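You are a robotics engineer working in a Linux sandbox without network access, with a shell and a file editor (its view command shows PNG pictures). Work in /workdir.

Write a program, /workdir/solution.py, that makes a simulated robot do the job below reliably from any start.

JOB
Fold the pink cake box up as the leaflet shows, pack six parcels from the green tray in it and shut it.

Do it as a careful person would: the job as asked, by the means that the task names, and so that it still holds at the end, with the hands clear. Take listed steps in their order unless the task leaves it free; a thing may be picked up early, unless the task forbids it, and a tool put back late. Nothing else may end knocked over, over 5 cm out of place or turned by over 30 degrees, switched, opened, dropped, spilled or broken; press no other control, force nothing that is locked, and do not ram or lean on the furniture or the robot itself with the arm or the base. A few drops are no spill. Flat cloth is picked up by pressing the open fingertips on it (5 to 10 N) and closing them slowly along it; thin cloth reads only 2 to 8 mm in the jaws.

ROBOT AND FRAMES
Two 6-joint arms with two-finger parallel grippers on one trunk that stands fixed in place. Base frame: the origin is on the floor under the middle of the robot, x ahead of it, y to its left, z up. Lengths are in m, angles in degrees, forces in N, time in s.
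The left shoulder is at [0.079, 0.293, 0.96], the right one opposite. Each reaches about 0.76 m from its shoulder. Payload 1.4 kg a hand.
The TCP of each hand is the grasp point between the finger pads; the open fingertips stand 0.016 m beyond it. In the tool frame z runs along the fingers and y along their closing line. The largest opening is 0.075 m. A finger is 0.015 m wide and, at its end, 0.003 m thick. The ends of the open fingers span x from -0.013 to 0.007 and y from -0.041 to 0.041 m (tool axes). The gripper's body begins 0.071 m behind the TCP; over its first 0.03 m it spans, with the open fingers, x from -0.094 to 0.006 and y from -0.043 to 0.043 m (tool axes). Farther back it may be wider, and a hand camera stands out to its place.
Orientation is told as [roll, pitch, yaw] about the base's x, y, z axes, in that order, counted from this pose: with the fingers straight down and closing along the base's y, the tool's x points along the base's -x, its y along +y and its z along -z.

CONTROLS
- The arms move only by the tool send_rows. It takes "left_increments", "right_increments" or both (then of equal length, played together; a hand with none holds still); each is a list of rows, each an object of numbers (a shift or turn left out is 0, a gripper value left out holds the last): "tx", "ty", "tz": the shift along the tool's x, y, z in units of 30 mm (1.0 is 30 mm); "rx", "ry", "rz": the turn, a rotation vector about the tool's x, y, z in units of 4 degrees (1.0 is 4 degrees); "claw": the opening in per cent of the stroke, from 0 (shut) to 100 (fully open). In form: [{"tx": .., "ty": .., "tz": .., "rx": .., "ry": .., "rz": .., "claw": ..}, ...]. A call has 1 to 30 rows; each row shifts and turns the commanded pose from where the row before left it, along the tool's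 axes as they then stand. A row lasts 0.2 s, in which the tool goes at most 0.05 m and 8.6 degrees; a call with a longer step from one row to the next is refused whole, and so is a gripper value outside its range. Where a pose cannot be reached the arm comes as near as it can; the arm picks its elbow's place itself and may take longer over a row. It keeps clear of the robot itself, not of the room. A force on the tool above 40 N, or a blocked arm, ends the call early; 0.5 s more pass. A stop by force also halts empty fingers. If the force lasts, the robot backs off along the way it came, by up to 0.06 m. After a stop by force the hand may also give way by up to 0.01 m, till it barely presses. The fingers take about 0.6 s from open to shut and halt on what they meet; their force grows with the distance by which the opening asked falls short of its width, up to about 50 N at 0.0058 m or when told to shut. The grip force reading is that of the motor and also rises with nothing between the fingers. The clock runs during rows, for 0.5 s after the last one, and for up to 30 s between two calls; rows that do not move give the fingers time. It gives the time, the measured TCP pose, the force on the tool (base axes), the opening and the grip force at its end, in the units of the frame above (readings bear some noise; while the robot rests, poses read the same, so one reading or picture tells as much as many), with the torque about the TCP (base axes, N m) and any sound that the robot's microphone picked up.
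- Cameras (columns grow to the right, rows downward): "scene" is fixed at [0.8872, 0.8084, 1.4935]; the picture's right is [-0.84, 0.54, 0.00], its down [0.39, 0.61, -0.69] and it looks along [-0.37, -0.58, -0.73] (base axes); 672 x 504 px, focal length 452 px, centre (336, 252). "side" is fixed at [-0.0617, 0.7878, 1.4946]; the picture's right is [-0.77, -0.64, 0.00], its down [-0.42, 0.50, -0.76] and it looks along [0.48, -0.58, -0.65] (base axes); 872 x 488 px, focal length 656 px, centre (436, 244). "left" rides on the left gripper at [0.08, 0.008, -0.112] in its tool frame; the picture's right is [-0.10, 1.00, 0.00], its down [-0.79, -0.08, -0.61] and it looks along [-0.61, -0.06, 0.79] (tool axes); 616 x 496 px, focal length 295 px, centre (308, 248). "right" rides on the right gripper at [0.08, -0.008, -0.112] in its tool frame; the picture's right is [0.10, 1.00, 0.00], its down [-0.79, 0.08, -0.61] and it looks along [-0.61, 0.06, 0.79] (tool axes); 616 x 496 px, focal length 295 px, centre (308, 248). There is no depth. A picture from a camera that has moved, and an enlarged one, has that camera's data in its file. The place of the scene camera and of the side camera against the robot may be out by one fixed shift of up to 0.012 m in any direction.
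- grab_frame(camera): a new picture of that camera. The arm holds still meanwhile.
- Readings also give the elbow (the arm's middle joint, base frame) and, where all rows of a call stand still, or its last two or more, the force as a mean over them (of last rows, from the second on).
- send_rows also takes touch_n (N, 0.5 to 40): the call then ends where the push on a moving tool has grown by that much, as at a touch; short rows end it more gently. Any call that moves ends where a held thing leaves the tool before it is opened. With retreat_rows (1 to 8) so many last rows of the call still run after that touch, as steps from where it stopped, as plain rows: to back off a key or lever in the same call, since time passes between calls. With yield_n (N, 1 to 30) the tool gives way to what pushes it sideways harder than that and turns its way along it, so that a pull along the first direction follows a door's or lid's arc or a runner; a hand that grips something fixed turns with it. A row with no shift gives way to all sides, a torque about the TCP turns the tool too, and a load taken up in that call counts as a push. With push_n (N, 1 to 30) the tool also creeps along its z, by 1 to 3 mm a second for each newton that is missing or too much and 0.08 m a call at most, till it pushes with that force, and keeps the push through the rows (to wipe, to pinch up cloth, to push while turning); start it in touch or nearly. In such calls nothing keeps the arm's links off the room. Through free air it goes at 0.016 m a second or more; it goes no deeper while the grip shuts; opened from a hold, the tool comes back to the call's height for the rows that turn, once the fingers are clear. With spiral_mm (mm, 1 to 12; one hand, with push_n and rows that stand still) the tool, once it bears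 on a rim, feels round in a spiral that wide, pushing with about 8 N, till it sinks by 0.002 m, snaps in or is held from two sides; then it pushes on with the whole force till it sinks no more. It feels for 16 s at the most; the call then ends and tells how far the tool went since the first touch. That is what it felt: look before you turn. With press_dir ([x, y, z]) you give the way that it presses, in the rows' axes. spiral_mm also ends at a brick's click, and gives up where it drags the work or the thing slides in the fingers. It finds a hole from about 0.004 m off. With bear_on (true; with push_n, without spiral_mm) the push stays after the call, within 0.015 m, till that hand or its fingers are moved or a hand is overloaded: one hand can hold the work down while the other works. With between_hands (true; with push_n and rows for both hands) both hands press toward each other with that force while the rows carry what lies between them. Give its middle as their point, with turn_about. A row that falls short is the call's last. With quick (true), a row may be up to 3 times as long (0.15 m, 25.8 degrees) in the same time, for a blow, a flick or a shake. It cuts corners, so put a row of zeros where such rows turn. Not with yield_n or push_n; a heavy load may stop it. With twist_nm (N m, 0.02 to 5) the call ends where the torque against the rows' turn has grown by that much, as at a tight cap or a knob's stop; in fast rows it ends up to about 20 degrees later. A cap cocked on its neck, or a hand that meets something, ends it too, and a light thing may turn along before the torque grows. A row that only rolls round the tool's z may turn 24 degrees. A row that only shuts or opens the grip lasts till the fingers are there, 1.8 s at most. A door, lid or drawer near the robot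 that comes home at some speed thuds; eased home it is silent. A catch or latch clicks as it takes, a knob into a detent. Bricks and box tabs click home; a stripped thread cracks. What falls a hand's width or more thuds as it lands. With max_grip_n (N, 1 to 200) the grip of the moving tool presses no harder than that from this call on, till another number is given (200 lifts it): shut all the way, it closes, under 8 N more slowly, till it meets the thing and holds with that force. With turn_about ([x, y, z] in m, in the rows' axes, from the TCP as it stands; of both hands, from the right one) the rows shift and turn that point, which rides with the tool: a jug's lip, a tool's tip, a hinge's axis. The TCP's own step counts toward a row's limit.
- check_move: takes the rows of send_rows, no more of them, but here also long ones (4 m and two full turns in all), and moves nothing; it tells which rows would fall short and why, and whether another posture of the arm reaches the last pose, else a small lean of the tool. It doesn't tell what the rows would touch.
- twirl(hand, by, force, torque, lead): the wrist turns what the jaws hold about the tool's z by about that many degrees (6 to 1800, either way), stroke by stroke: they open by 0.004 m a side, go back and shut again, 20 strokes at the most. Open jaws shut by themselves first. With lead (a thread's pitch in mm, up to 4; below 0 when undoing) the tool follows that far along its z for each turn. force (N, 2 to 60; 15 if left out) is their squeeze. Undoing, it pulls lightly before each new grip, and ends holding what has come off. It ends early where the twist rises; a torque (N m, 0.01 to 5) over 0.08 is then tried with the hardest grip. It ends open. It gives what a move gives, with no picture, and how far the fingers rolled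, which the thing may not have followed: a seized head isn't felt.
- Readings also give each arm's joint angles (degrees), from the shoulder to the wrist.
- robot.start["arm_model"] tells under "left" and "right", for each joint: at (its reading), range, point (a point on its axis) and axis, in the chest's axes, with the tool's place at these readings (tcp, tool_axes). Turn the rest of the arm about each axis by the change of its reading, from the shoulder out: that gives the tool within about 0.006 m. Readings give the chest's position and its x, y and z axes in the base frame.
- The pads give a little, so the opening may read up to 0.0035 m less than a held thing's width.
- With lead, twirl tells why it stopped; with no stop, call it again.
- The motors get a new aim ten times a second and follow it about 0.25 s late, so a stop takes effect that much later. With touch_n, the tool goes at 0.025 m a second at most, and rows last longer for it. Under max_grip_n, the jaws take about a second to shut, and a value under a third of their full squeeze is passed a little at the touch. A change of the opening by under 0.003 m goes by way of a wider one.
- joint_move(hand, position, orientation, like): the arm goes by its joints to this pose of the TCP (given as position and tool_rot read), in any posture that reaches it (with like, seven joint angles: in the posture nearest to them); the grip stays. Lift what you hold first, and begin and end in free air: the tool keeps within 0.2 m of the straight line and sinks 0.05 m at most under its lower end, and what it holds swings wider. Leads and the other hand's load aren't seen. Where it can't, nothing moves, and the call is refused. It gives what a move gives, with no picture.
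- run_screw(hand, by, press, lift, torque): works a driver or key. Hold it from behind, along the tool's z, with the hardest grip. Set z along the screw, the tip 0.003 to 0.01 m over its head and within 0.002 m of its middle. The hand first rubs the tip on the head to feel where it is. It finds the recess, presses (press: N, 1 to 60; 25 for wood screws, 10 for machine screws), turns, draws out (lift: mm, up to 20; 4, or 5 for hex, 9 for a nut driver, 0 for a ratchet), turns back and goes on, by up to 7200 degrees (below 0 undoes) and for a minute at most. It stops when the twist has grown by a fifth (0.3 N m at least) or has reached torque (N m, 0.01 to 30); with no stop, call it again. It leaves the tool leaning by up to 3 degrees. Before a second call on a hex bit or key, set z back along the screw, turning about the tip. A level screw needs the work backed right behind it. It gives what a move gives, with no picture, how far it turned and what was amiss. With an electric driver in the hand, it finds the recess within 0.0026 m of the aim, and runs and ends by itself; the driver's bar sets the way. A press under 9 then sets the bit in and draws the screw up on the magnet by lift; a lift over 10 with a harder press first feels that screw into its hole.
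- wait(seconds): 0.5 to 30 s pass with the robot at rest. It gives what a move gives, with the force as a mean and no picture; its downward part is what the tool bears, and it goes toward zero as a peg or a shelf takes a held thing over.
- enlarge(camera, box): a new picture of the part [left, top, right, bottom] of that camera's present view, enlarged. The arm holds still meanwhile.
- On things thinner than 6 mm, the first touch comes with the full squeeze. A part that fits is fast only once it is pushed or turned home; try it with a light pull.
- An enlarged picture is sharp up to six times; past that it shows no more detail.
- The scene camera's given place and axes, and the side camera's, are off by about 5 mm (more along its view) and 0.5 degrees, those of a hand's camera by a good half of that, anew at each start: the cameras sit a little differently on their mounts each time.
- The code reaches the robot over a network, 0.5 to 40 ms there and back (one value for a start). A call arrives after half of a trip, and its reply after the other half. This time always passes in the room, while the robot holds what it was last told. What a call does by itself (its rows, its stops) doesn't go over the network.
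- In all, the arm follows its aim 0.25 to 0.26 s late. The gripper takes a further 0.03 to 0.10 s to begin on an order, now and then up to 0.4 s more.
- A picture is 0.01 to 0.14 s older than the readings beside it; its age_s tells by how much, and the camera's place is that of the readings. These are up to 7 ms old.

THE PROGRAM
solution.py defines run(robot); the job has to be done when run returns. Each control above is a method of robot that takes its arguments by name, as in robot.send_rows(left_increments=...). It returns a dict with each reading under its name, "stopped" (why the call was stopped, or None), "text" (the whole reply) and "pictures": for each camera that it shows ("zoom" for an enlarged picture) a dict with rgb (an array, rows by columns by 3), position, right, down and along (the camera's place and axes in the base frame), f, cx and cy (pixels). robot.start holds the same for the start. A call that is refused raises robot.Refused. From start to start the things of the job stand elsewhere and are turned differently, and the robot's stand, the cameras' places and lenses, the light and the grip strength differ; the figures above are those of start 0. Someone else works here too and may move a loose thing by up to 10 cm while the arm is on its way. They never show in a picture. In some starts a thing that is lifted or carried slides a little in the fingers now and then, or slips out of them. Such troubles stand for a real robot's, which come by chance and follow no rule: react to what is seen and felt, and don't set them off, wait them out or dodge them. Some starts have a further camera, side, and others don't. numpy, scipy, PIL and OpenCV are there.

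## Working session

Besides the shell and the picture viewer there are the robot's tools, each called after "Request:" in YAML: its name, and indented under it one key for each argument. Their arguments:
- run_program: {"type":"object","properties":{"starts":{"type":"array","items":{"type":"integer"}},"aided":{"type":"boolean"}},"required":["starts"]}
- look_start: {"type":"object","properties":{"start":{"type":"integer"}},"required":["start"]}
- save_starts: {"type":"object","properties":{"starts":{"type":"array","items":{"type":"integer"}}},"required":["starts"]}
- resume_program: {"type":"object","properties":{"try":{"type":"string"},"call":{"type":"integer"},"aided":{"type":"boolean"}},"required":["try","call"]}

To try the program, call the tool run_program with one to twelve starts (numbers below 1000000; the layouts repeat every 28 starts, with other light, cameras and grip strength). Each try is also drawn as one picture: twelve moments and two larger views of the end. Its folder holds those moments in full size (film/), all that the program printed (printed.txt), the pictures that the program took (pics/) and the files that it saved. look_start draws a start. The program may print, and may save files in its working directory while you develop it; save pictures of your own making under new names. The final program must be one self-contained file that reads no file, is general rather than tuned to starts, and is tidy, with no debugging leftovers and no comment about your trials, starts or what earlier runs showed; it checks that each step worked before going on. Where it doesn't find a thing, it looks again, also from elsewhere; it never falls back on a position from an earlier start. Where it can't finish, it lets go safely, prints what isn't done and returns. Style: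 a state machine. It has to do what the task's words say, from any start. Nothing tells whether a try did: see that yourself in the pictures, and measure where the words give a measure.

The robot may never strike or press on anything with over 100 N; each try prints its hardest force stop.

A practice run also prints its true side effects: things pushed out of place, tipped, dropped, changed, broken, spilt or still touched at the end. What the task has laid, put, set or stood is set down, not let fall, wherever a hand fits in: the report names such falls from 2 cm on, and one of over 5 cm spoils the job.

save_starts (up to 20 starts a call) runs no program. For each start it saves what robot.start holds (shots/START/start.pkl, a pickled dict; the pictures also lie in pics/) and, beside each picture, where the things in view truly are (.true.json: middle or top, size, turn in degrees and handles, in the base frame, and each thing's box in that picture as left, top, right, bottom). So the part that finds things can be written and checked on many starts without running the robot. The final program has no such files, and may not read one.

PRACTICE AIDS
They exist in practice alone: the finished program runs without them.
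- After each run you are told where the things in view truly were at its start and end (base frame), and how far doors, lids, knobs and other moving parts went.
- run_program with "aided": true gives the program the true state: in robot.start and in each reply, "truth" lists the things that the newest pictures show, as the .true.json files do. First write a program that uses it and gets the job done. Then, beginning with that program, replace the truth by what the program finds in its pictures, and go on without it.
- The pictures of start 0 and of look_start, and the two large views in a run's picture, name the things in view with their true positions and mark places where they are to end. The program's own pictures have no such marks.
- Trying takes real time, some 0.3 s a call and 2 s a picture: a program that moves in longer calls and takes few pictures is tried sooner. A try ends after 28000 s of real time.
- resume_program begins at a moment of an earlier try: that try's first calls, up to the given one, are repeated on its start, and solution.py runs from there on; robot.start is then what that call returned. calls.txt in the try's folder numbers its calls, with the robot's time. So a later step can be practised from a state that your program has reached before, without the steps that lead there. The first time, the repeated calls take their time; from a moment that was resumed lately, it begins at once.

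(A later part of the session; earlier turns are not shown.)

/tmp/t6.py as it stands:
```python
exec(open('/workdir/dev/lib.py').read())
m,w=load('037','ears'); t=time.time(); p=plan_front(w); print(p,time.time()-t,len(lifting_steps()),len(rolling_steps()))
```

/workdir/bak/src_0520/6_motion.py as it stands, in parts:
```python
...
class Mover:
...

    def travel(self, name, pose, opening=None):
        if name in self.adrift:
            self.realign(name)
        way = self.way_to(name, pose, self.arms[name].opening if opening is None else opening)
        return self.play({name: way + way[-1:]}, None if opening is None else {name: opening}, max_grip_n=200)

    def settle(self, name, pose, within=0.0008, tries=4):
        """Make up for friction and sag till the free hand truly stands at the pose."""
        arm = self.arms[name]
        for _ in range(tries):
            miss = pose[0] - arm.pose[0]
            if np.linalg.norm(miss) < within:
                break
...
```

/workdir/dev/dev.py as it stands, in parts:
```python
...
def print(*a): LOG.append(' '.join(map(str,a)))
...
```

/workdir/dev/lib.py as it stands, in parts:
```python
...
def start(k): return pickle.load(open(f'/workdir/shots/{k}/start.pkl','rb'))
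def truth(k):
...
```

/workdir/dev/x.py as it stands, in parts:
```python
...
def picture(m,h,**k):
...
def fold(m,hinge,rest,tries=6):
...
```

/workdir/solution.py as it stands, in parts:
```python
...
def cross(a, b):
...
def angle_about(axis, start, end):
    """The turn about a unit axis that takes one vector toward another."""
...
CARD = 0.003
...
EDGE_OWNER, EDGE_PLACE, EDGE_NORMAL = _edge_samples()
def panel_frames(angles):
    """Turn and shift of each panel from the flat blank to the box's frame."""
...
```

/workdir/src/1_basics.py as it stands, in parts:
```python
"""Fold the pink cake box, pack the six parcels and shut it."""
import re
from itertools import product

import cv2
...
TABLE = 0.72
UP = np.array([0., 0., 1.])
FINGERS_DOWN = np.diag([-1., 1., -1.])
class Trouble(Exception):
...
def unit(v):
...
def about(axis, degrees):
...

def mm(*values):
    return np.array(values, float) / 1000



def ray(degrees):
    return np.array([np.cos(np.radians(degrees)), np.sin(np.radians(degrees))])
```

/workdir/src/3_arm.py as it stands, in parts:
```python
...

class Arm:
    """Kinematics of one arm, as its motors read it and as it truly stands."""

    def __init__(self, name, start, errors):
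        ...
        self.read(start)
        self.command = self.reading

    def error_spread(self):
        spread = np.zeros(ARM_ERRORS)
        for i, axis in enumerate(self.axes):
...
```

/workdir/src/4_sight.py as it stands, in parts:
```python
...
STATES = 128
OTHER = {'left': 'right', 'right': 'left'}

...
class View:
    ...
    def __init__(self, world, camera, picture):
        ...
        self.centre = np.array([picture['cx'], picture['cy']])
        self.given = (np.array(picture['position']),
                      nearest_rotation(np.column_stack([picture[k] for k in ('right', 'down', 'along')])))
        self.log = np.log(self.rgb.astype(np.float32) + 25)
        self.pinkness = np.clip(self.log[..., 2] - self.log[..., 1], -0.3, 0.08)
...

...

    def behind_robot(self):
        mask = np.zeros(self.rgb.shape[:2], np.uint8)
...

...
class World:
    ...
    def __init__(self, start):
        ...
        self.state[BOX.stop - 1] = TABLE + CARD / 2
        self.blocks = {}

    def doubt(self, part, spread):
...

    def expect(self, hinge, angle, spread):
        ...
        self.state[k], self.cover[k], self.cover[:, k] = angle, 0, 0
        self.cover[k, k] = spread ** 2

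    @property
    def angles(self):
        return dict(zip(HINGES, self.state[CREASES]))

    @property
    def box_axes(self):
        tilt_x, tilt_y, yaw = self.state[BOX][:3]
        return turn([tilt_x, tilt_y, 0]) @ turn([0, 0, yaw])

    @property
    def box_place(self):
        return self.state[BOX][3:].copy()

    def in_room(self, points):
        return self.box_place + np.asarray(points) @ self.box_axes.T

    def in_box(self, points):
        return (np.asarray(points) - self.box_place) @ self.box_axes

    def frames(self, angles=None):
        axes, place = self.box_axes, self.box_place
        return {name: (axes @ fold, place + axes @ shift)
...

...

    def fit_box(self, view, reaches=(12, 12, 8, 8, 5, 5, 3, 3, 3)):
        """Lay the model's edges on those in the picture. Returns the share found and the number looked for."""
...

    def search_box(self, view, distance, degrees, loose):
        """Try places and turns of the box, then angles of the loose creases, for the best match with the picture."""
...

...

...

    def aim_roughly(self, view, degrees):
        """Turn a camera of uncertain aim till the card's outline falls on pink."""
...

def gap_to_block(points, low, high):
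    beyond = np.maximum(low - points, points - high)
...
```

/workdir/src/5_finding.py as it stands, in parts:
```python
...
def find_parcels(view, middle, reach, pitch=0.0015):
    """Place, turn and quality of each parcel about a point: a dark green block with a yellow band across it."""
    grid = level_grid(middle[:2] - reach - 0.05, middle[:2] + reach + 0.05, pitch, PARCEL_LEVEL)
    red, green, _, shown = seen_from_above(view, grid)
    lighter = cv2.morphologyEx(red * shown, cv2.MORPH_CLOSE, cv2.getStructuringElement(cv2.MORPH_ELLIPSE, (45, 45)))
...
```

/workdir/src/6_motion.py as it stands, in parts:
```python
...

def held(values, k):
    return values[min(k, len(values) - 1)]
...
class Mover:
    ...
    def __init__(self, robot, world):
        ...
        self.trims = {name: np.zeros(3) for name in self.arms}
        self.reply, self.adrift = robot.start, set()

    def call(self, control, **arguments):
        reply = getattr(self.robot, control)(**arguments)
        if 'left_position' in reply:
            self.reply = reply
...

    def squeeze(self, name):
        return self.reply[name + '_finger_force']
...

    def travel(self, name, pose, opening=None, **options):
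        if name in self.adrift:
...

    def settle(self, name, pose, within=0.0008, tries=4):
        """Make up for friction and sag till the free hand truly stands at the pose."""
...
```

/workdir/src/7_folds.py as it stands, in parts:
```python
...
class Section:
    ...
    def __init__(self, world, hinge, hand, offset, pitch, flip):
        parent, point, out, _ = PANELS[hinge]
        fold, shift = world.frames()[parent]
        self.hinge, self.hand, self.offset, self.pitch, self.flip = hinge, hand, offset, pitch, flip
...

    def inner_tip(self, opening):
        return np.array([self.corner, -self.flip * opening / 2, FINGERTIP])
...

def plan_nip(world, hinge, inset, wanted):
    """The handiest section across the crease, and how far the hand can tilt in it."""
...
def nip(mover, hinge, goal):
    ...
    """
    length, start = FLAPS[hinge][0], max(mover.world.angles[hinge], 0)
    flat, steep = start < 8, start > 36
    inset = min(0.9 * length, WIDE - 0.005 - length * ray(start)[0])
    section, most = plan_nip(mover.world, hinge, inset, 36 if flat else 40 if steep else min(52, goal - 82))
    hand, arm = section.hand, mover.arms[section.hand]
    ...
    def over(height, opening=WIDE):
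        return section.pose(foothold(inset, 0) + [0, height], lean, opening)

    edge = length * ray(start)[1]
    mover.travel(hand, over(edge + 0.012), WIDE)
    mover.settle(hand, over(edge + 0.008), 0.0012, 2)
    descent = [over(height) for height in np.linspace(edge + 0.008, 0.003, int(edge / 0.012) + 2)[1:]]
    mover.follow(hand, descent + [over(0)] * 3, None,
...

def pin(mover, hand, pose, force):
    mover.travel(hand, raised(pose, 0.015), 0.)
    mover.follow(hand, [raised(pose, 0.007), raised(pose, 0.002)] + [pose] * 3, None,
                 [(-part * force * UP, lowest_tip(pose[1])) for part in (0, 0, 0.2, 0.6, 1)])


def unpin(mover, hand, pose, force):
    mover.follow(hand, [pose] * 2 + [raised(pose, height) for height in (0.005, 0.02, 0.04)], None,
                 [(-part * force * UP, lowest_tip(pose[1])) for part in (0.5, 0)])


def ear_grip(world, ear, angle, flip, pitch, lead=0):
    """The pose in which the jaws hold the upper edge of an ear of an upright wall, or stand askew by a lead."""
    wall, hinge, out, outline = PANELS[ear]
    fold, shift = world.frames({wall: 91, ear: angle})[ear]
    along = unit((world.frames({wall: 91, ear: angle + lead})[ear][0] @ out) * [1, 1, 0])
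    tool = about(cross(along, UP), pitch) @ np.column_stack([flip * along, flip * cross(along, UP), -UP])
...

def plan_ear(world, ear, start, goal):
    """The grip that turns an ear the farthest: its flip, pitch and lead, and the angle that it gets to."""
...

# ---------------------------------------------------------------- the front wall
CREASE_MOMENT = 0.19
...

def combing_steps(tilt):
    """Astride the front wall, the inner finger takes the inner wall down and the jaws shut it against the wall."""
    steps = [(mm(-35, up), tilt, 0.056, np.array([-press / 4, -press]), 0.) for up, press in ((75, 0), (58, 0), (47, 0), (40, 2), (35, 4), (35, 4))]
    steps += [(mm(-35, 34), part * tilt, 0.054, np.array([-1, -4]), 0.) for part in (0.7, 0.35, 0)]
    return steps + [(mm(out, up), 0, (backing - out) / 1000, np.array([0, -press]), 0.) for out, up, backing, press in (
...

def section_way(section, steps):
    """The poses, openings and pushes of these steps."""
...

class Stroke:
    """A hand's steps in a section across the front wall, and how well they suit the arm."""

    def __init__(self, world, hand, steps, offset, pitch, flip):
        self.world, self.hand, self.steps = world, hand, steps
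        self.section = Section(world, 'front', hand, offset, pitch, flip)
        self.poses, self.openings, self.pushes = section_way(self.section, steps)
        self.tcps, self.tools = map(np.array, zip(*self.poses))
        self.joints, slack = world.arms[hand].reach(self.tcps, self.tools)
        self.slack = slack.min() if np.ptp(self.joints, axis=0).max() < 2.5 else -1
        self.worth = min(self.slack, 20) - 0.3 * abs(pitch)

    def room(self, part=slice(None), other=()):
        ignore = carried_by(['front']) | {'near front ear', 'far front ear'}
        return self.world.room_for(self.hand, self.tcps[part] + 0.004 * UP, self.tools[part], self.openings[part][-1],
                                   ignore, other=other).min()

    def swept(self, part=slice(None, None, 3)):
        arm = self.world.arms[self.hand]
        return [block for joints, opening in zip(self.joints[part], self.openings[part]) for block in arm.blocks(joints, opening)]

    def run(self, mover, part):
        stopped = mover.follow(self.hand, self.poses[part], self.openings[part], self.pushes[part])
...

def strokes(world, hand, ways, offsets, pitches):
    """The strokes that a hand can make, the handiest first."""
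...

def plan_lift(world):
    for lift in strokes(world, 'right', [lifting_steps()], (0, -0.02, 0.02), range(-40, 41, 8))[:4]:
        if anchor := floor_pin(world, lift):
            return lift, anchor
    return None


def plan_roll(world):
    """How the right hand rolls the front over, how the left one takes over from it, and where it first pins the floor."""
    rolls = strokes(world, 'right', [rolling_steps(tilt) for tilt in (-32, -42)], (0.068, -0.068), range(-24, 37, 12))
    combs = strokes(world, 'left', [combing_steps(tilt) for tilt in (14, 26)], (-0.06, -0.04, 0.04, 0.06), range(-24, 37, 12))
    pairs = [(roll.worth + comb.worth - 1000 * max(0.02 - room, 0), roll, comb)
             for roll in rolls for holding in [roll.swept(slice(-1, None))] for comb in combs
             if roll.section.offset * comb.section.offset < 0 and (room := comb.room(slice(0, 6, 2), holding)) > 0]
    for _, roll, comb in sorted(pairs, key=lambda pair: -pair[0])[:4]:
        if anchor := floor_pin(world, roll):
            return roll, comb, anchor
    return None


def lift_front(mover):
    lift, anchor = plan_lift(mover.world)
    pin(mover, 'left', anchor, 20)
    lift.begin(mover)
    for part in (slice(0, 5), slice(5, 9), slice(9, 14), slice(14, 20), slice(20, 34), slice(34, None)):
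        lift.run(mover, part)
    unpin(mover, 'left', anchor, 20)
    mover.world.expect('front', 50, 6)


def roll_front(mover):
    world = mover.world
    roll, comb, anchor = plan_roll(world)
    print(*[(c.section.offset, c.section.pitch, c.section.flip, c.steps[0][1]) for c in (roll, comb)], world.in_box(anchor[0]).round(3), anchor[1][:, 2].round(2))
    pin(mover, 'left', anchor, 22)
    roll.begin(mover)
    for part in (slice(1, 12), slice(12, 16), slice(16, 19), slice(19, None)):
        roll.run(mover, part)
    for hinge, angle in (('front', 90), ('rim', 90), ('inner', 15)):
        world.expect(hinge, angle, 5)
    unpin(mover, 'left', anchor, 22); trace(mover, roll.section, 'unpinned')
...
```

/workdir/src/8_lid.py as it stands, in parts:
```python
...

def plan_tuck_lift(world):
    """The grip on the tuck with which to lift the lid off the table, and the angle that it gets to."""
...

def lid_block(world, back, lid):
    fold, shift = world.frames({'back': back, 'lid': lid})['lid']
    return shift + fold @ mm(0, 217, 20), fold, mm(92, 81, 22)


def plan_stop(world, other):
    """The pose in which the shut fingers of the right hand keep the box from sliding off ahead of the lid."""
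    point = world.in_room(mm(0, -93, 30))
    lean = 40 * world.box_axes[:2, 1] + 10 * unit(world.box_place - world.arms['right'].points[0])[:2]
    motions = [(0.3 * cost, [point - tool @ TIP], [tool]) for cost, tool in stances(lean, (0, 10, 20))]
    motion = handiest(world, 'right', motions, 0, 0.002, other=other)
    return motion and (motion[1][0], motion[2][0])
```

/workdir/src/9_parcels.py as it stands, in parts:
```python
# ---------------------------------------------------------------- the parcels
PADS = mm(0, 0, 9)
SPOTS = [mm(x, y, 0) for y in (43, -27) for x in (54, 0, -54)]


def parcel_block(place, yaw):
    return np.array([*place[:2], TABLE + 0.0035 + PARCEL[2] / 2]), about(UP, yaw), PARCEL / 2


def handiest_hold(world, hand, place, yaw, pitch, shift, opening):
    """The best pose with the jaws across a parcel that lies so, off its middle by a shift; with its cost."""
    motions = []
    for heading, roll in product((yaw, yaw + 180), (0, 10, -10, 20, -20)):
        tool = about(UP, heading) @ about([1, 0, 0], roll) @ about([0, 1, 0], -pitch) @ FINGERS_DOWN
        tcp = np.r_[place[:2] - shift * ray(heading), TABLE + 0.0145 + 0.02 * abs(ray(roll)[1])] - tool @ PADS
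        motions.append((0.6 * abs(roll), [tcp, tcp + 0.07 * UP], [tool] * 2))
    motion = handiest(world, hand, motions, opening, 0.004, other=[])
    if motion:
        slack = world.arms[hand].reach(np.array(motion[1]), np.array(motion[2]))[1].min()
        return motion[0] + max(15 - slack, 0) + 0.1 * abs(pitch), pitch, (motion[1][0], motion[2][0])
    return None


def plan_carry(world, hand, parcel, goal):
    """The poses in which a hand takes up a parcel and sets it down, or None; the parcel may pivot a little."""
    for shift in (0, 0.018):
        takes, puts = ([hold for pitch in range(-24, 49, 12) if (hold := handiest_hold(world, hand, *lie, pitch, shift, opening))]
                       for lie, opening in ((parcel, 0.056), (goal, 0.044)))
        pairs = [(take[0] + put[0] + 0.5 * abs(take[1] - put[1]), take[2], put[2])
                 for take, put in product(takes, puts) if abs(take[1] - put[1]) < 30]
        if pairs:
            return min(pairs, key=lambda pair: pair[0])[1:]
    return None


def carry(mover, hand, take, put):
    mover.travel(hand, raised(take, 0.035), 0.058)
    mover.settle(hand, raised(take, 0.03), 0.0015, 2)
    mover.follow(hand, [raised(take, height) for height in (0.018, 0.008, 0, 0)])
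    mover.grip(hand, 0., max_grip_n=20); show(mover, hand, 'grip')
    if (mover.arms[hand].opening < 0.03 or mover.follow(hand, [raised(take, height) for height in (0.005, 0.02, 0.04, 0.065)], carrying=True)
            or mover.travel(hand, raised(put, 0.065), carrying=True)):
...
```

View /workdir/start0/pics/000_scene.png

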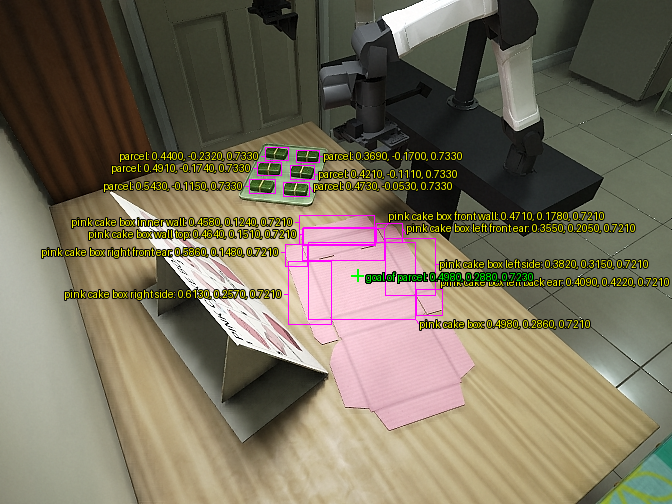

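```bash
cd /workdir && sed -i "s/return '%2d %s %4.0f '%(k,t\[0\]\['centre'\]\[:2\],P\[0\]\[1\])/return '%2d n%d %s %4.0f '%(k,len(P),np.mean([p for p,_ in P],0)[:2],P[0][1])/" dev/t6.py && python3 dev/t6.py; python3 - <<'E'
exec(open('/workdir/dev/lib.py').read())
print(sorted({t['name'] for k in range(28) for t in truth(k) if 'cake' not in t['name']}))
for k in (0,5,9,23):
    st=start(k); w=World(st)
    for h,a in w.arms.items():
        p=st['pictures'][h]; print(k,h,((np.array(p['position'])-a.reading[0])@a.reading[1]*1e3).round(1),(np.array(p['along'])@a.reading[1]).round(2),p['f'],p['rgb'].shape,end=' ; ')
    print()
print([ (k,np.round(start(k)['pictures']['scene']['position'],2).tolist(),round(start(k)['pictures']['scene']['f']),'side' in start(k)['pictures']) for k in range(28)])
E
```

```text
{'name': 'parcel', 'centre': [0.421, -0.111, 0.733], 'size': [0.064, 0.036, 0.019], 'yaw': -44.0, 'tilt': 0, 'foot_top_z': [0.724, 0.743], 'box': [28, 170, 82, 227]}
 0 n6 [ 0.46 -0.14]  -44  12  0 | 36  0 | 36  0 | 36  0 | 12  0 | 12  0
 1 n6 [ 0.44 -0.2 ] -142   .  0 |  0  0 |  .  0 |  0  0 |  .  0 |  .  0
 2 n6 [ 0.42 -0.15] -112   0  0 |  0  0 | 12  0 |  .  0 |-12  0 |  0  0
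 3 n6 [ 0.41 -0.17]  111  36  0 | 36  0 | 12  0 | 36  0 | 12  0 | 12  0
 4 n6 [ 0.46 -0.3 ]   95   .  0 | 36  0 |  .  0 |  .  0 |  .  0 |  .  0
 5 n6 [ 0.52 -0.11]  -20   .  0 | 36  0 | 12  0 | 24  0 | 12  0 | 36 12
 6 n6 [ 0.36 -0.28]  -24   .  0 | 36  0 |  .  0 | 12  0 |  .  0 | 24  0
 7 n6 [ 0.45 -0.05]   84   0  0 | 24  0 |  0  0 |  0  0 |  0  0 |  0  0
 8 n6 [ 0.56 -0.24]   70   .-12 |-24  0 |  .  0 |  .  0 |  .  0 |  .  0
 9 n6 [ 0.54 -0.29]  170   . 12 |  . 12 |  . 12 |  .  0 | 36  0 |  .  0
10 n6 [ 0.5  -0.17]   42   0  0 |  0  0 |  .  0 |  .  0 |  .  0 |  .  0
11 n6 [ 0.44 -0.22] -178  24  0 |  0  0 |  .  0 |-12  0 |  .  0 |  .  0
12 n6 [ 0.48 -0.21]  -45  36  0 | 36  0 |  .  0 | 36  0 |  .  0 |  .  0
13 n6 [ 0.57 -0.19]   17  36 24 |  . 24 |  0  0 |  .  0 |  .  0 |  . 24
14 n6 [ 0.45 -0.17]  103  36  0 | 36  0 |  .  0 | 12  0 | 12  0 | 24  0
15 n6 [ 0.42 -0.2 ]  122   .  0 | 24  0 | 24  0 | 24  0 | 36  0 | 36  0
16 n6 [ 0.46 -0.21] -137   .  0 |  0  0 |  .  0 |  .  0 |  0  0 |  .  0
17 n6 [ 0.48 -0.2 ]   53   0  0 |  .  0 |  .  0 |  .  0 |  .  0 |  0  0
18 n6 [ 0.4  -0.27]   89   .  0 |  .  0 |  .  0 | 24  0 | 36  0 | 12  0
19 n6 [ 0.52 -0.26]   36   .  0 |  .  0 |  .  0 |  .  0 |  . 12 |  .  0
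20 n6 [ 0.45 -0.2 ] -132   .  0 | 36  0 |  0  0 |  .  0 |  .  0 |  0  0
21 n6 [ 0.47 -0.15]   85  12  0 |-24  0 | 24  0 |  0  0 |  .  0 | 12  0
22 n6 [ 0.49 -0.2 ]   25   0  0 |  .  0 |  .  0 |  0  0 |  .  0 |  .  0
23 n6 [ 0.62 -0.1 ]  -82   .  0 |  .  . | 36  0 | 12  0 | 36  0 |  .  .
24 n6 [ 0.49 -0.25]   38   .  0 |  .  0 |  .  0 |  .  0 |  .  0 |  .  0
25 n6 [ 0.33 -0.07]    0   0  0 |  0  0 |  0  0 |  0  0 |  0  0 |  0  0
26 n6 [ 0.47 -0.08]  173  12  0 | 36  0 |  0  0 | 12  0 | 24  0 |  0  0
27 n6 [ 0.47 -0.17] -153   0  0 |  0  0 | 36  0 |  .  0 |  .  0 |  0  0
['green tray', 'parcel']
0 left [  79.9    7.8 -111.4] [-0.61 -0.06  0.79] 294.8 (496, 616, 3) ; 0 right [  80.9   -7.4 -111.9] [-0.61  0.06  0.79] 294.8 (496, 616, 3) ; 
5 left [  80.     8.2 -111.5] [-0.61 -0.06  0.79] 294.8 (496, 616, 3) ; 5 right [  80.    -9.  -111.2] [-0.61  0.06  0.79] 294.8 (496, 616, 3) ; 
9 left [  79.8    7.9 -111.7] [-0.61 -0.06  0.79] 294.8 (496, 616, 3) ; 9 right [  80.2   -7.2 -111.4] [-0.61  0.06  0.79] 294.8 (496, 616, 3) ; 
23 left [  80.2    8.  -111.6] [-0.61 -0.06  0.79] 294.8 (496, 616, 3) ; 23 right [  79.4   -8.3 -111.4] [-0.61  0.06  0.79] 294.8 (496, 616, 3) ; 
[(0, [0.89, 0.81, 1.49], 452, True), (1, [1.01, 0.86, 1.75], 628, True), (2, [-0.01, -0.18, 1.6], 516, True), (3, [0.16, 0.88, 1.3], 492, True), (4, [0.36, 1.04, 1.56], 692, True), (5, [0.17, -0.77, 1.94], 605, True), (6, [0.59, 0.8, 1.5], 437, True), (7, [-0.05, -0.52, 1.58], 692, True), (8, [0.18, 0.99, 1.78], 655, True), (9, [0.05, -0.49, 1.67], 463, True), (10, [0.35, -0.74, 1.49], 692, True), (11, [0.9, 1.01, 2.17], 692, True), (12, [0.87, 0.42, 1.62], 500, True), (13, [0.17, 1.12, 1.61], 689, True), (14, [-0.17, -0.25, 1.39], 692, True), (15, [0.82, 0.58, 1.55], 464, True), (16, [0.29, 0.82, 1.47], 499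, True), (17, [0.15, 0.83, 1.84], 598, True), (18, [0.36, 0.82, 1.32], 490, True), (19, [0.19, 0.58, 1.55], 451, True), (20, [0.74, 0.97, 1.72], 642, True), (21, [0.02, 0.78, 1.4], 664, True), (22, [0.24, 1.14, 1.63], 692, True), (23, [0.29, 0.93, 1.35], 519, True), (24, [0.32, 0.76, 1.49], 458, True), (25, [0.06, 0.75, 1.59], 457, True), (26, [-0.13, 0.79, 1.43], 532, True), (27, [0.31, 0.73, 1.57], 438, True)]
```

```bash
cd /workdir && df -h . | tail -1 && python3 - <<'E'
import re
def sub(f,a,b,n=1):
    s=open(f).read(); assert s.count(a)>=1,(f,a); open(f,'w').write(s.replace(a,b) if n==0 else s.replace(a,b,n))
def cut(f,a,b,new):
    s=open(f).read(); i=s.index(a); j=s.index(b,i) if b else len(s); open(f,'w').write(s[:i]+new+s[j:])
# basics
cut('src/1_basics.py','def mm(',None,'''def mm(*values):
    return np.array(values, float) / 1000


def ray(degrees):
    return np.array([np.cos(np.radians(degrees)), np.sin(np.radians(degrees))])


def wrapped(degrees, period=360):
    return (degrees + period / 2) % period - period / 2

''')
sub('src/1_basics.py','import re\n','import re\nfrom collections import Counter, namedtuple\n')
# arm
sub('src/3_arm.py','''        self.command = self.reading
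''','''        self.command = self.reading
        place, axes = camera_pose(start['pictures'][name])
        self.camera = (place - self.reading[0]) @ self.reading[1], self.reading[1].T @ axes
''')
sub('src/3_arm.py','class Arm:','''def camera_pose(picture):
    return np.array(picture['position']), nearest_rotation(np.column_stack([picture[k] for k in ('right', 'down', 'along')]))


class Arm:''')
f='src/4_sight.py'
cut(f,"        self.given = (np.array(picture['position'])","        self.log =","        self.given = camera_pose(picture)\n")
sub(f,"        self.blocks = {}\n","        self.blocks, self.loose = {}, {}\n")
sub(f,'''    def behind_robot(self):''','''    def outline_match(self, reach):
        """A function that scores edge points by how much more like card it is inside them than outside."""
        cardness = cv2.GaussianBlur(self.pinkness / 0.15 + self.log[..., 2] / 1.5, (0, 0), 0.43 * reach)

        def match(pixels, normals):
            contrast = sample(cardness, pixels - reach * normals) - sample(cardness, pixels + reach * normals)
            return (np.clip(contrast, -0.3, 1) - 0.25).sum(-1)

        return match

    def behind_robot(self):''')
sub(f,'''    @property
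    def angles(self):''','''    def loosen(self, hinge, least, most):
        """From now on, the pictures vote on this crease's angle."""
        angles = np.arange(least, most + 0.1, 2)
        self.loose[hinge] = angles, np.zeros(len(angles))
        self.expect(hinge, (least + most) / 2, 30)

    @property
    def angles(self):''')
sub(f,'''    @property
    def box_place(self):
        return self.state[BOX][3:].copy()
''','''    @property
    def box_place(self):
        return self.state[BOX][3:].copy()

    @property
    def box_lie(self):
        """The box's x, y and turn on the table."""
        return np.array([*self.box_place[:2], np.degrees(self.state[BOX][2])])

    @box_lie.setter
    def box_lie(self, lie):
        self.state[BOX][2:5] = np.radians(lie[2]), lie[0], lie[1]

    def move_box(self, pivot, shift, degrees):
        place = pivot + about(UP, degrees) @ (self.box_place - pivot) + shift
        self.box_lie = *place[:2], self.box_lie[2] + degrees

    def outline(self, panels=tuple(PANELS)):
        """The corners of these panels in the room."""
        return np.vstack([PANELS[name][3] @ fold[:, :2].T + shift for name, (fold, shift) in self.frames().items() if name in panels])
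''')
cut(f,'    def search_box(','    def aim_roughly','''    def search_place(self, view, distance, degrees):
        """Try places and turns of the box for the best match with the picture."""
        points, _, normals, seen, _ = self.edges(view, self.frames(), ~edges_of(carried_by(self.unseen())))
        if seen.sum() < 20:
            return
        points, normals = (v[seen][::1 + seen.sum() // 150] for v in (points, normals))
        match = view.outline_match(max(3, 0.09 * distance * view.f / np.median(view.depth(points))))
        steps, middle, best = np.linspace(-distance, distance, 21), points.mean(0), (-np.inf,)
        shifts = np.stack(np.meshgrid(steps, steps, [0.]), -1).reshape(-1, 3)
        for yaw in np.linspace(-degrees, degrees, 11):
            turned = middle + (points - middle) @ about(UP, yaw).T
            scores = (match(view.project(turned + shifts[:, None]), normals)
                      - 5 * np.linalg.norm(shifts, axis=1) / distance - 5 * abs(yaw) / degrees)
            if scores.max() > best[0]:
                best = scores.max(), shifts[scores.argmax()], yaw
        self.move_box(middle, *best[1:])
        self.box_may_move(0.004, 1.5)

    def unseen(self):
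        return [hinge for hinge, (_, votes) in self.loose.items() if not votes.any()]

    def search_creases(self, view):
        """Add the picture's votes for the angles of the loose creases."""
        match, unseen = view.outline_match(3), self.unseen()
        for hinge, (angles, votes) in self.loose.items():
            mine, votes = edges_of(carried_by([hinge])), votes.copy()
            for k, angle in enumerate(angles):
                _, pixels, normals, seen, _ = self.edges(view, self.frames({**self.angles, hinge: angle}), mine)
                votes[k] += match(pixels[seen], normals[seen])[0] if seen.any() else 0
            self.loose[hinge], best = (angles, votes), angles[votes.argmax()]
            if votes.any() and (hinge in unseen or abs(best - self.angles[hinge]) > 5):
                self.expect(hinge, best, 4)

    def study(self, view, distance=0.02, reaches=(8, 5, 5, 3, 3, 3)):
        """Learn from a picture if it shows the box within this distance of where it was. Returns whether it does."""
        before = self.state.copy(), self.cover.copy(), dict(self.loose)
        if distance > 0.02:
            self.search_place(view, distance, 200 * distance)
        if distance:
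            self.search_place(view, 0.02, 5)
        self.search_creases(view)
        share, count = self.fit_box(view, reaches)
        if share > 0.38 and count > 50:
            return True
        self.state[:], self.cover, self.loose = before
        view.locate()
        return False

''')
sub(f,'def gap_to_block(','''def edges_of(panels):
    return np.isin(EDGE_OWNER, [index for index, name in enumerate(PANELS) if name in panels])


def gap_to_block(''')
sub(f,'def fit_box(self, view, reaches=(12, 12, 8, 8, 5, 5, 3, 3, 3)):','def fit_box(self, view, reaches):')
# motion
f='src/6_motion.py'
sub(f,"self.reply, self.adrift = robot.start, set()","self.reply, self.adrift, self.clicks = robot.start, set(), 0")
sub(f,'''        if 'left_position' in reply:''','''        self.clicks += str(reply.get('heard')).count('click')
        if 'left_position' in reply:''')
sub(f,'''    def squeeze(self, name):''','''    def close_view(self, middle, half_width=0.24):
        """The scene camera's picture of the surroundings of a point, enlarged."""
        whole = View(self.world, 'scene', self.robot.start['pictures']['scene'])
        size = np.array(whole.hidden.shape[::-1], float)
        half = min(whole.f * half_width / whole.depth(middle), size[0] / 2) * size / size[0]
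        centre = np.clip(whole.project(middle), half, size - half)
        reply = self.call('enlarge', camera='scene', box=[float(v) for v in (*(centre - half), *(centre + half))])
        return View(self.world, 'scene', reply['pictures']['zoom'])

    def look(self, name, distance=0.02):
        """Bring the box's place and its loose creases up to date by what a hand sees from where it is."""
        self.rest()
        if not self.world.study(self.view(name), distance):
            raise Trouble('the box is not where it was')

    def confirm(self, name):
        """Look, to make sure that what was planned for the box still suits it."""
        lie = self.world.box_lie
        self.look(name)
        if lies_apart(lie, self.world.box_lie, 0.014, 5):
            raise Trouble('the box has moved')

    def peer(self, name, eye, targets, unlike=(), opening=None):
        """Bring a hand's camera to about this point, with the targets in view."""
        self.travel(name, plan_look(self.world, name, eye, targets, unlike), opening)

    def park(self, name, opening=None):
        side = 1 if name == 'left' else -1
        pose = np.array([0.28, side * 0.42, TABLE + 0.21]), about(UP, side * 25) @ FINGERS_DOWN
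        if pose_gap(self.aim(name), pose)[0] > 0.02:
            self.travel(name, pose, opening)

    def squeeze(self, name):''')
sub(f,'''def held(values, k):''','''def lies_apart(one, other, distance, degrees):
    return np.linalg.norm(one[:2] - other[:2]) > distance or abs(wrapped(one[2] - other[2])) > degrees


def held(values, k):''')
cut(f,'    def travel(','    def settle','''    def travel(self, name, pose, opening=None):
        if name in self.adrift:
            self.realign(name)
        way = self.way_to(name, pose, self.arms[name].opening if opening is None else opening)
        if opening is None:
            stopped = self.play({name: way + way[-1:]}, carrying=True)
        else:
            stopped = self.play({name: way + way[-1:]}, {name: opening}, max_grip_n=200)
        if stopped:
            raise Trouble(f'the {name} hand was stopped on its way ({stopped})')

''')
open(f,'a').write('''

def plan_look(world, hand, eye, targets, unlike):
    """The handiest pose from which a hand's camera sees the targets past its fingers, unlike the given tool axes."""
    arm, motions = world.arms[hand], []
    homeward = unit((arm.points[0] - eye) * [1, 1, 0])
    for lean, tool in stances(spread=(0, 15, 30, 45)):
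        novelty = min((min(pose_gap((eye, tool), (eye, other))[1], 60) for other in unlike), default=0)
        for shift in (-0.04, 0, 0.04, 0.09, 0.15):
            place = eye + shift * homeward
            seen = (targets - place) @ (tool @ arm.camera[1])
            across, down = np.abs(seen[:, 0]) / np.maximum(seen[:, 2], 0.01), seen[:, 1] / np.maximum(seen[:, 2], 0.01)
            share = np.mean((across < 1) & (down > -0.8) & (down < np.minimum(0.02 + 1.1 * across, 0.58)))
            motions.append((0.12 * lean + 150 * abs(shift) - 60 * share - 0.3 * novelty, [place - tool @ arm.camera[0]], [tool]))
    motion = handiest(world, hand, motions, STROKE, 0.03)
    if motion is None:
        raise Trouble(f'the {hand} hand finds no place to look from')
    return motion[1][0], motion[2][0]
''')
E
```

```text
/dev/vda        252G  2.5G   79G   3% /
```

```bash
cd /workdir && cat > dev/ed.py <<'E'
def sub(f,a,b,n=1):
    f='/workdir/'+f; s=open(f).read(); assert s.count(a)>=1,(f,a); assert n==0 or s.count(a)==1,('many',f,a); open(f,'w').write(s.replace(a,b))
def cut(f,a,b,new):
    f='/workdir/'+f; s=open(f).read(); i=s.index(a); j=s.index(b,i) if b else len(s); open(f,'w').write(s[:i]+new+s[j:])
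def add(f,new): open('/workdir/'+f,'a').write(new)
S,F,M,FO,L,P,J,A='src/4_sight.py','src/5_finding.py','src/6_motion.py','src/7_folds.py','src/8_lid.py','src/9_parcels.py','src/9z_job.py','src/3_arm.py'
E
python3 - <<'E'
exec(open('/workdir/dev/ed.py').read())
sub(S,'''        self.cover[k, k] = spread ** 2
''','''        self.cover[k, k] = spread ** 2
        self.loose.pop(hinge, None)
''')
sub(S,'''        self.loose[hinge] = angles, np.zeros(len(angles))
        self.expect(hinge, (least + most) / 2, 30)
''','''        self.expect(hinge, (least + most) / 2, 30)
        self.loose[hinge] = angles, np.zeros(len(angles))
''')
sub(S,'''        for hinge, (angles, votes) in self.loose.items():
            mine''','''        for hinge in [hinge for hinge in HINGES if hinge in self.loose]:
            angles, votes = self.loose[hinge]
            mine''')
sub(S,'''            self.loose[hinge], best = (angles, votes), angles[votes.argmax()]
            if votes.any() and (hinge in unseen or abs(best - self.angles[hinge]) > 5):
                self.expect(hinge, best, 4)
''','''            if votes.any() and (hinge in unseen or abs(angles[votes.argmax()] - self.angles[hinge]) > 5):
                self.expect(hinge, angles[votes.argmax()], 4)
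            self.loose[hinge] = angles, votes
''')
sub(S,'''        if distance > 0.02:
''','''        self.doubt(CREASES, [0.5] * len(HINGES))
        if distance > 0.02:
''')
sub(M,"self.reply, self.adrift, self.clicks = robot.start, set(), 0","self.reply, self.adrift, self.pins, self.clicks = robot.start, set(), {}, 0")
cut(M,'    def look(self','    def peer(','''    def glance(self, name, distance=0.02):
        """Bring the box's place and its loose creases up to date by what a hand sees from where it is."""
        self.rest()
        return self.world.study(self.view(name), distance)

    def look(self, name, distance=0.02):
        """The same where much depends on it, with the scene camera's second opinion."""
        if not self.glance(name, distance):
            raise Trouble('the box is not where it was')
        if self.world.loose:
            self.world.study(self.close_view(self.world.outline(carried_by(self.world.loose)).mean(0)), 0)

    def confirm(self, name, *poses):
        """Make sure that the box still lies about where it did, and suit poses that were planned for it."""
        lie = self.world.box_lie
        if not self.glance(name) or lies_apart(lie, self.world.box_lie, 0.014, 5):
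            raise Trouble('the box has moved')
        return [carried_along(pose, lie, self.world.box_lie) for pose in poses]

''')
sub(M,'''def held(values, k):''','''def carried_along(pose, start, end):
    """Where a pose goes when the box goes from one lie to another."""
    change = about(UP, end[2] - start[2])
    return np.r_[end[:2], 0] + change @ (pose[0] - np.r_[start[:2], 0]), change @ pose[1]


def held(values, k):''')
sub(M,'''    def squeeze(self, name):''','''    def let_go(self, name, keep_grip=False):
        """Ease any press, open the jaws somewhat and lift the hand clear."""
        arm = self.arms[name]
        self.pins.pop(name, None)
        if arm.pose[0][2] < TABLE + 0.09:
            self.play({name: [arm.joints] * 4}, None if keep_grip else {name: arm.opening + 0.016})
            self.play({name: self.way_up(name, self.aims[name], 0.13)})

    def squeeze(self, name):''')
sub(M,'''        self.travel(name, plan_look(self.world, name, eye, targets, unlike), opening)
''','''        self.travel(name, plan_look(self.world, name, eye, targets, unlike), opening)
        self.rest()
        return self.view(name)
''')
sub(M,'''"""Bring a hand's camera to about this point, with the targets in view."""''','''"""A picture of the targets, by a hand's camera from about this point."""''')

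# ---- folds
cut(FO,"        parent, point, out, _ = PANELS[hinge]\n        fold, shift = world.frames()[parent]","    def inner_tip",'''        self.world, self.hinge, self.hand, self.offset, self.pitch, self.flip = world, hinge, hand, offset, pitch, flip
        self.locate()

    def locate(self):
        parent, point, out, _ = PANELS[self.hinge]
        fold, shift = self.world.frames()[parent]
        self.out = unit((fold @ out) * [1, 1, 0])
        self.along = cross(self.out, UP)
        self.origin = fold @ point + shift + self.offset * self.along
        self.origin[2] = TABLE + CARD / 2
        self.upright = about(self.out, self.pitch) @ np.column_stack([-self.flip * self.along, self.flip * self.out, -UP])
        self.corner = 0. if self.pitch == 0 else 0.005 if self.upright[2, 0] < 0 else -0.006

''')
import re
s=open(FO).read()
s=re.sub(r"\n +print\('nip'.*","",s); s=re.sub(r"\n +trace\(mover, section.*","",s); open(FO,'w').write(s)
sub(FO,'''    length, start = FLAPS[hinge][0], max(mover.world.angles[hinge], 0)
''','''    world = mover.world
    length, start = FLAPS[hinge][0], max(world.angles[hinge], 0)
''')
sub(FO,"plan_nip(mover.world, hinge, inset,","plan_nip(world, hinge, inset,")
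sub(FO,'''    mover.settle(hand, over(edge + 0.008), 0.0012, 2)
''','''    mover.confirm(hand)
    if abs(max(world.angles[hinge], 0) - start) > 6:
        return
    section.locate()
    world.loosen(hinge, max(start - 6, 0), 36 if flat else 110)
    for ear in carried_by([hinge]) - {hinge} if not flat else ():
        world.loosen(ear, -30, 10)
    mover.settle(hand, over(edge + 0.008), 0.0012, 2)
''')
sub(FO,'''    return section


# ---------------------------------------------------------------- folding with both hands''','''    for outward in (-0.14, -0.12, -0.1, -0.08) if flat else (-0.07, -0.05, -0.09) if steep else (-0.01, 0.01, -0.03):
        if arm.reach(*section.pose([outward, 0.085], 10, 0))[1] > 4:
            mover.travel(hand, section.pose([outward, 0.085], 10, 0), 0.)
            break
    mover.look(hand)


def fold_flap(mover, hinge, rest, least):
    """Nip a flap till it rests at the least angle; a stubborn one is allowed to fall short by a little."""
    world, goal, firm_nips = mover.world, fold_for(rest), 0
    for _ in range(10):
        before = world.angles[hinge]
        if before > least - 2 * max(firm_nips - 1, 0):
            return world.expect(hinge, before, 2)
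        nip(mover, hinge, goal)
        if before > 36 and world.angles[hinge] > 72:
            goal, firm_nips = goal + 0.8 * (fold_for(rest) - fold_for(world.angles[hinge])), firm_nips + 1
    raise Trouble(f'the {hinge} flap does not stay up')


# ---------------------------------------------------------------- folding with both hands''')
cut(FO,'def pin(mover','def ear_grip','''def pin(mover, hand, pose, force):
    mover.travel(hand, raised(pose, 0.02), 0.)
    pose, = mover.confirm(hand, pose)
    mover.pins[hand] = pose, force
    mover.follow(hand, [raised(pose, height) for height in (0.013, 0.007, 0.002)] + [pose] * 3, None,
                 [(-part * force * UP, lowest_tip(pose[1])) for part in (0, 0, 0, 0.2, 0.6, 1)])
    return pose


def unpin(mover, hand):
    pose, force = mover.pins.pop(hand)
    mover.follow(hand, [pose] * 2 + [raised(pose, height) for height in (0.005, 0.02, 0.04)], None,
                 [(-part * force * UP, lowest_tip(pose[1])) for part in (0.5, 0)])


''')
cut(FO,'def plan_ear(','# ---------------------------------------------------------------- the front wall','''def plan_ear(world, ear):
    """The grip that turns an ear the farthest (flip, pitch, lead), the angle that it gets to, and the other hand's pin."""
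    arm, start = world.arms['left'], world.angles[ear]
    spots = [mm(x, y, 0) for x, y in ((-62, -165), (0, -165), (62, -165), (-62, -115), (62, -115))]
    for most in (157, 150, 143, 136):
        motions = []
        for flip, pitch, lead in product((1, -1), (0, 10, -10, 20, -20), (0, 12, 24)):
            end = min(most, ear_limit(flip, pitch))
            poses = [ear_grip(world, ear, angle, flip, pitch) for angle in np.linspace(start + lead, end, 7)]
            tcps, tools = map(np.array, zip(ear_grip(world, ear, start, flip, pitch, lead), *poses))
            motions.append((0.3 * abs(pitch) + 0.5 * lead + most - end, tcps, tools, flip, pitch, lead, end))
        if motion := handiest(world, 'left', motions, 0.004, 0, ignore=[ear, PANELS[ear][0]], other=[]):
            swept = [block for joints in arm.reach(*motion[1:3])[0] for block in arm.blocks(joints, 0.03)]
            if anchor := plan_pin(world, 'right', spots, swept):
                return *motion[3:], anchor
    raise Trouble(f'the {ear} is out of reach')


def turn_ear(mover, ear):
    """Pinch an ear and turn it about its crease, past the right angle and back; the other hand holds the box."""
    world = mover.world
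    flip, pitch, lead, end, anchor = plan_ear(world, ear)
    mover.travel('left', raised(ear_grip(world, ear, world.angles[ear], flip, pitch, lead), 0.04), 0.032 + lead / 2000)
    pin(mover, 'right', anchor, 14)
    mover.confirm('left')
    start, rest = world.angles[ear], min(89, 0.565 * (end - 13.5) + 10)
    first = ear_grip(world, ear, start, flip, pitch, lead)
    out, back = ([ear_grip(world, ear, angle, flip, pitch) for angle in np.linspace(a, b, int(abs(b - a) / 8) + 2)]
                 for a, b in ((start + lead, end), (end, rest)))
    world.loosen(ear, -30, 130)
    mover.settle('left', raised(first, 0.035), 0.002, 2)
    mover.follow('left', [raised(first, height) for height in (0.022, 0.01, 0, 0)])
    mover.follow('left', [between(first, out[0], share) for share in (0.3, 0.6, 1, 1)], 0.)
    mover.follow('left', out + out[-1:] * 18 + back + back[-1:])
    mover.follow('left', back[-1:] * 3 + [raised(back[-1], height) for height in (0.01, 0.03, 0.05)], 0.024)
    unpin(mover, 'right')
    mover.park('right')
    mover.look('left')


''')
sub(FO,'''def combing_steps(tilt):''','''def propping_steps(tilt):
    """A front that has been rolled before needs only to be pushed upright."""
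    steps = [(mm(75, up), tilt, 0., np.zeros(2), 0.) for up in (85, 50, 24)]
    return steps + [(0.04 * ray(angle) + 0.003 * ray(angle - 90), tilt, 0., 2 * ray(angle + 90), 0.) for angle in range(20, 91, 7)]


def combing_steps(tilt):''')
cut(FO,'''    steps += [(mm(-35, 34), part * tilt''','def section_way','''    steps += [(mm(-37, 34), part * tilt, 0.062, np.array([0., -4]), 0.) for part in (0.73, 0.46, 0.23, 0)]
    return steps + [(mm(out, up), 0, (backing - out) / 1000, np.array([0., -press]), 0.) for out, up, backing, press in (
        (-35, 31, 20, 4), (-35, 29, 10, 4), (-34, 26, 3, 4), (-32, 22, 2, 3), (-27, 18, 2, 2), (-22, 16, 2, 0),
        (-17, 16, 1.5, 0), (-12, 16.5, 0.5, 0), (-8, 17, -1, 0), (-8, 17, -3.5, 0), (-8, 17, -3.5, 0))]


def pressing_steps(tilt):
    """The shut fingers press the rim down, so that the tabs sink into their slots."""
    return [(mm(-10, up), tilt, 0., np.array([0., -press]), 0.)
            for up, press in ((75, 0), (66, 0), (60, 0), (56, 0), (53, 5), (53, 10), (52, 15), (52, 20), (52, 25))]


''')
cut(FO,'def section_way','    def room(self','''class Stroke:
    """A hand's steps in a section across the front wall, and how well they suit the arm."""

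    def __init__(self, world, hand, steps, offset, pitch, flip):
        self.world, self.hand, self.steps = world, hand, steps
        self.section = Section(world, 'front', hand, offset, pitch, flip)
        self.openings = [step[2] for step in steps]
        self.locate()
        self.tcps, self.tools = map(np.array, zip(*self.poses))
        self.joints, slack = world.arms[hand].reach(self.tcps, self.tools)
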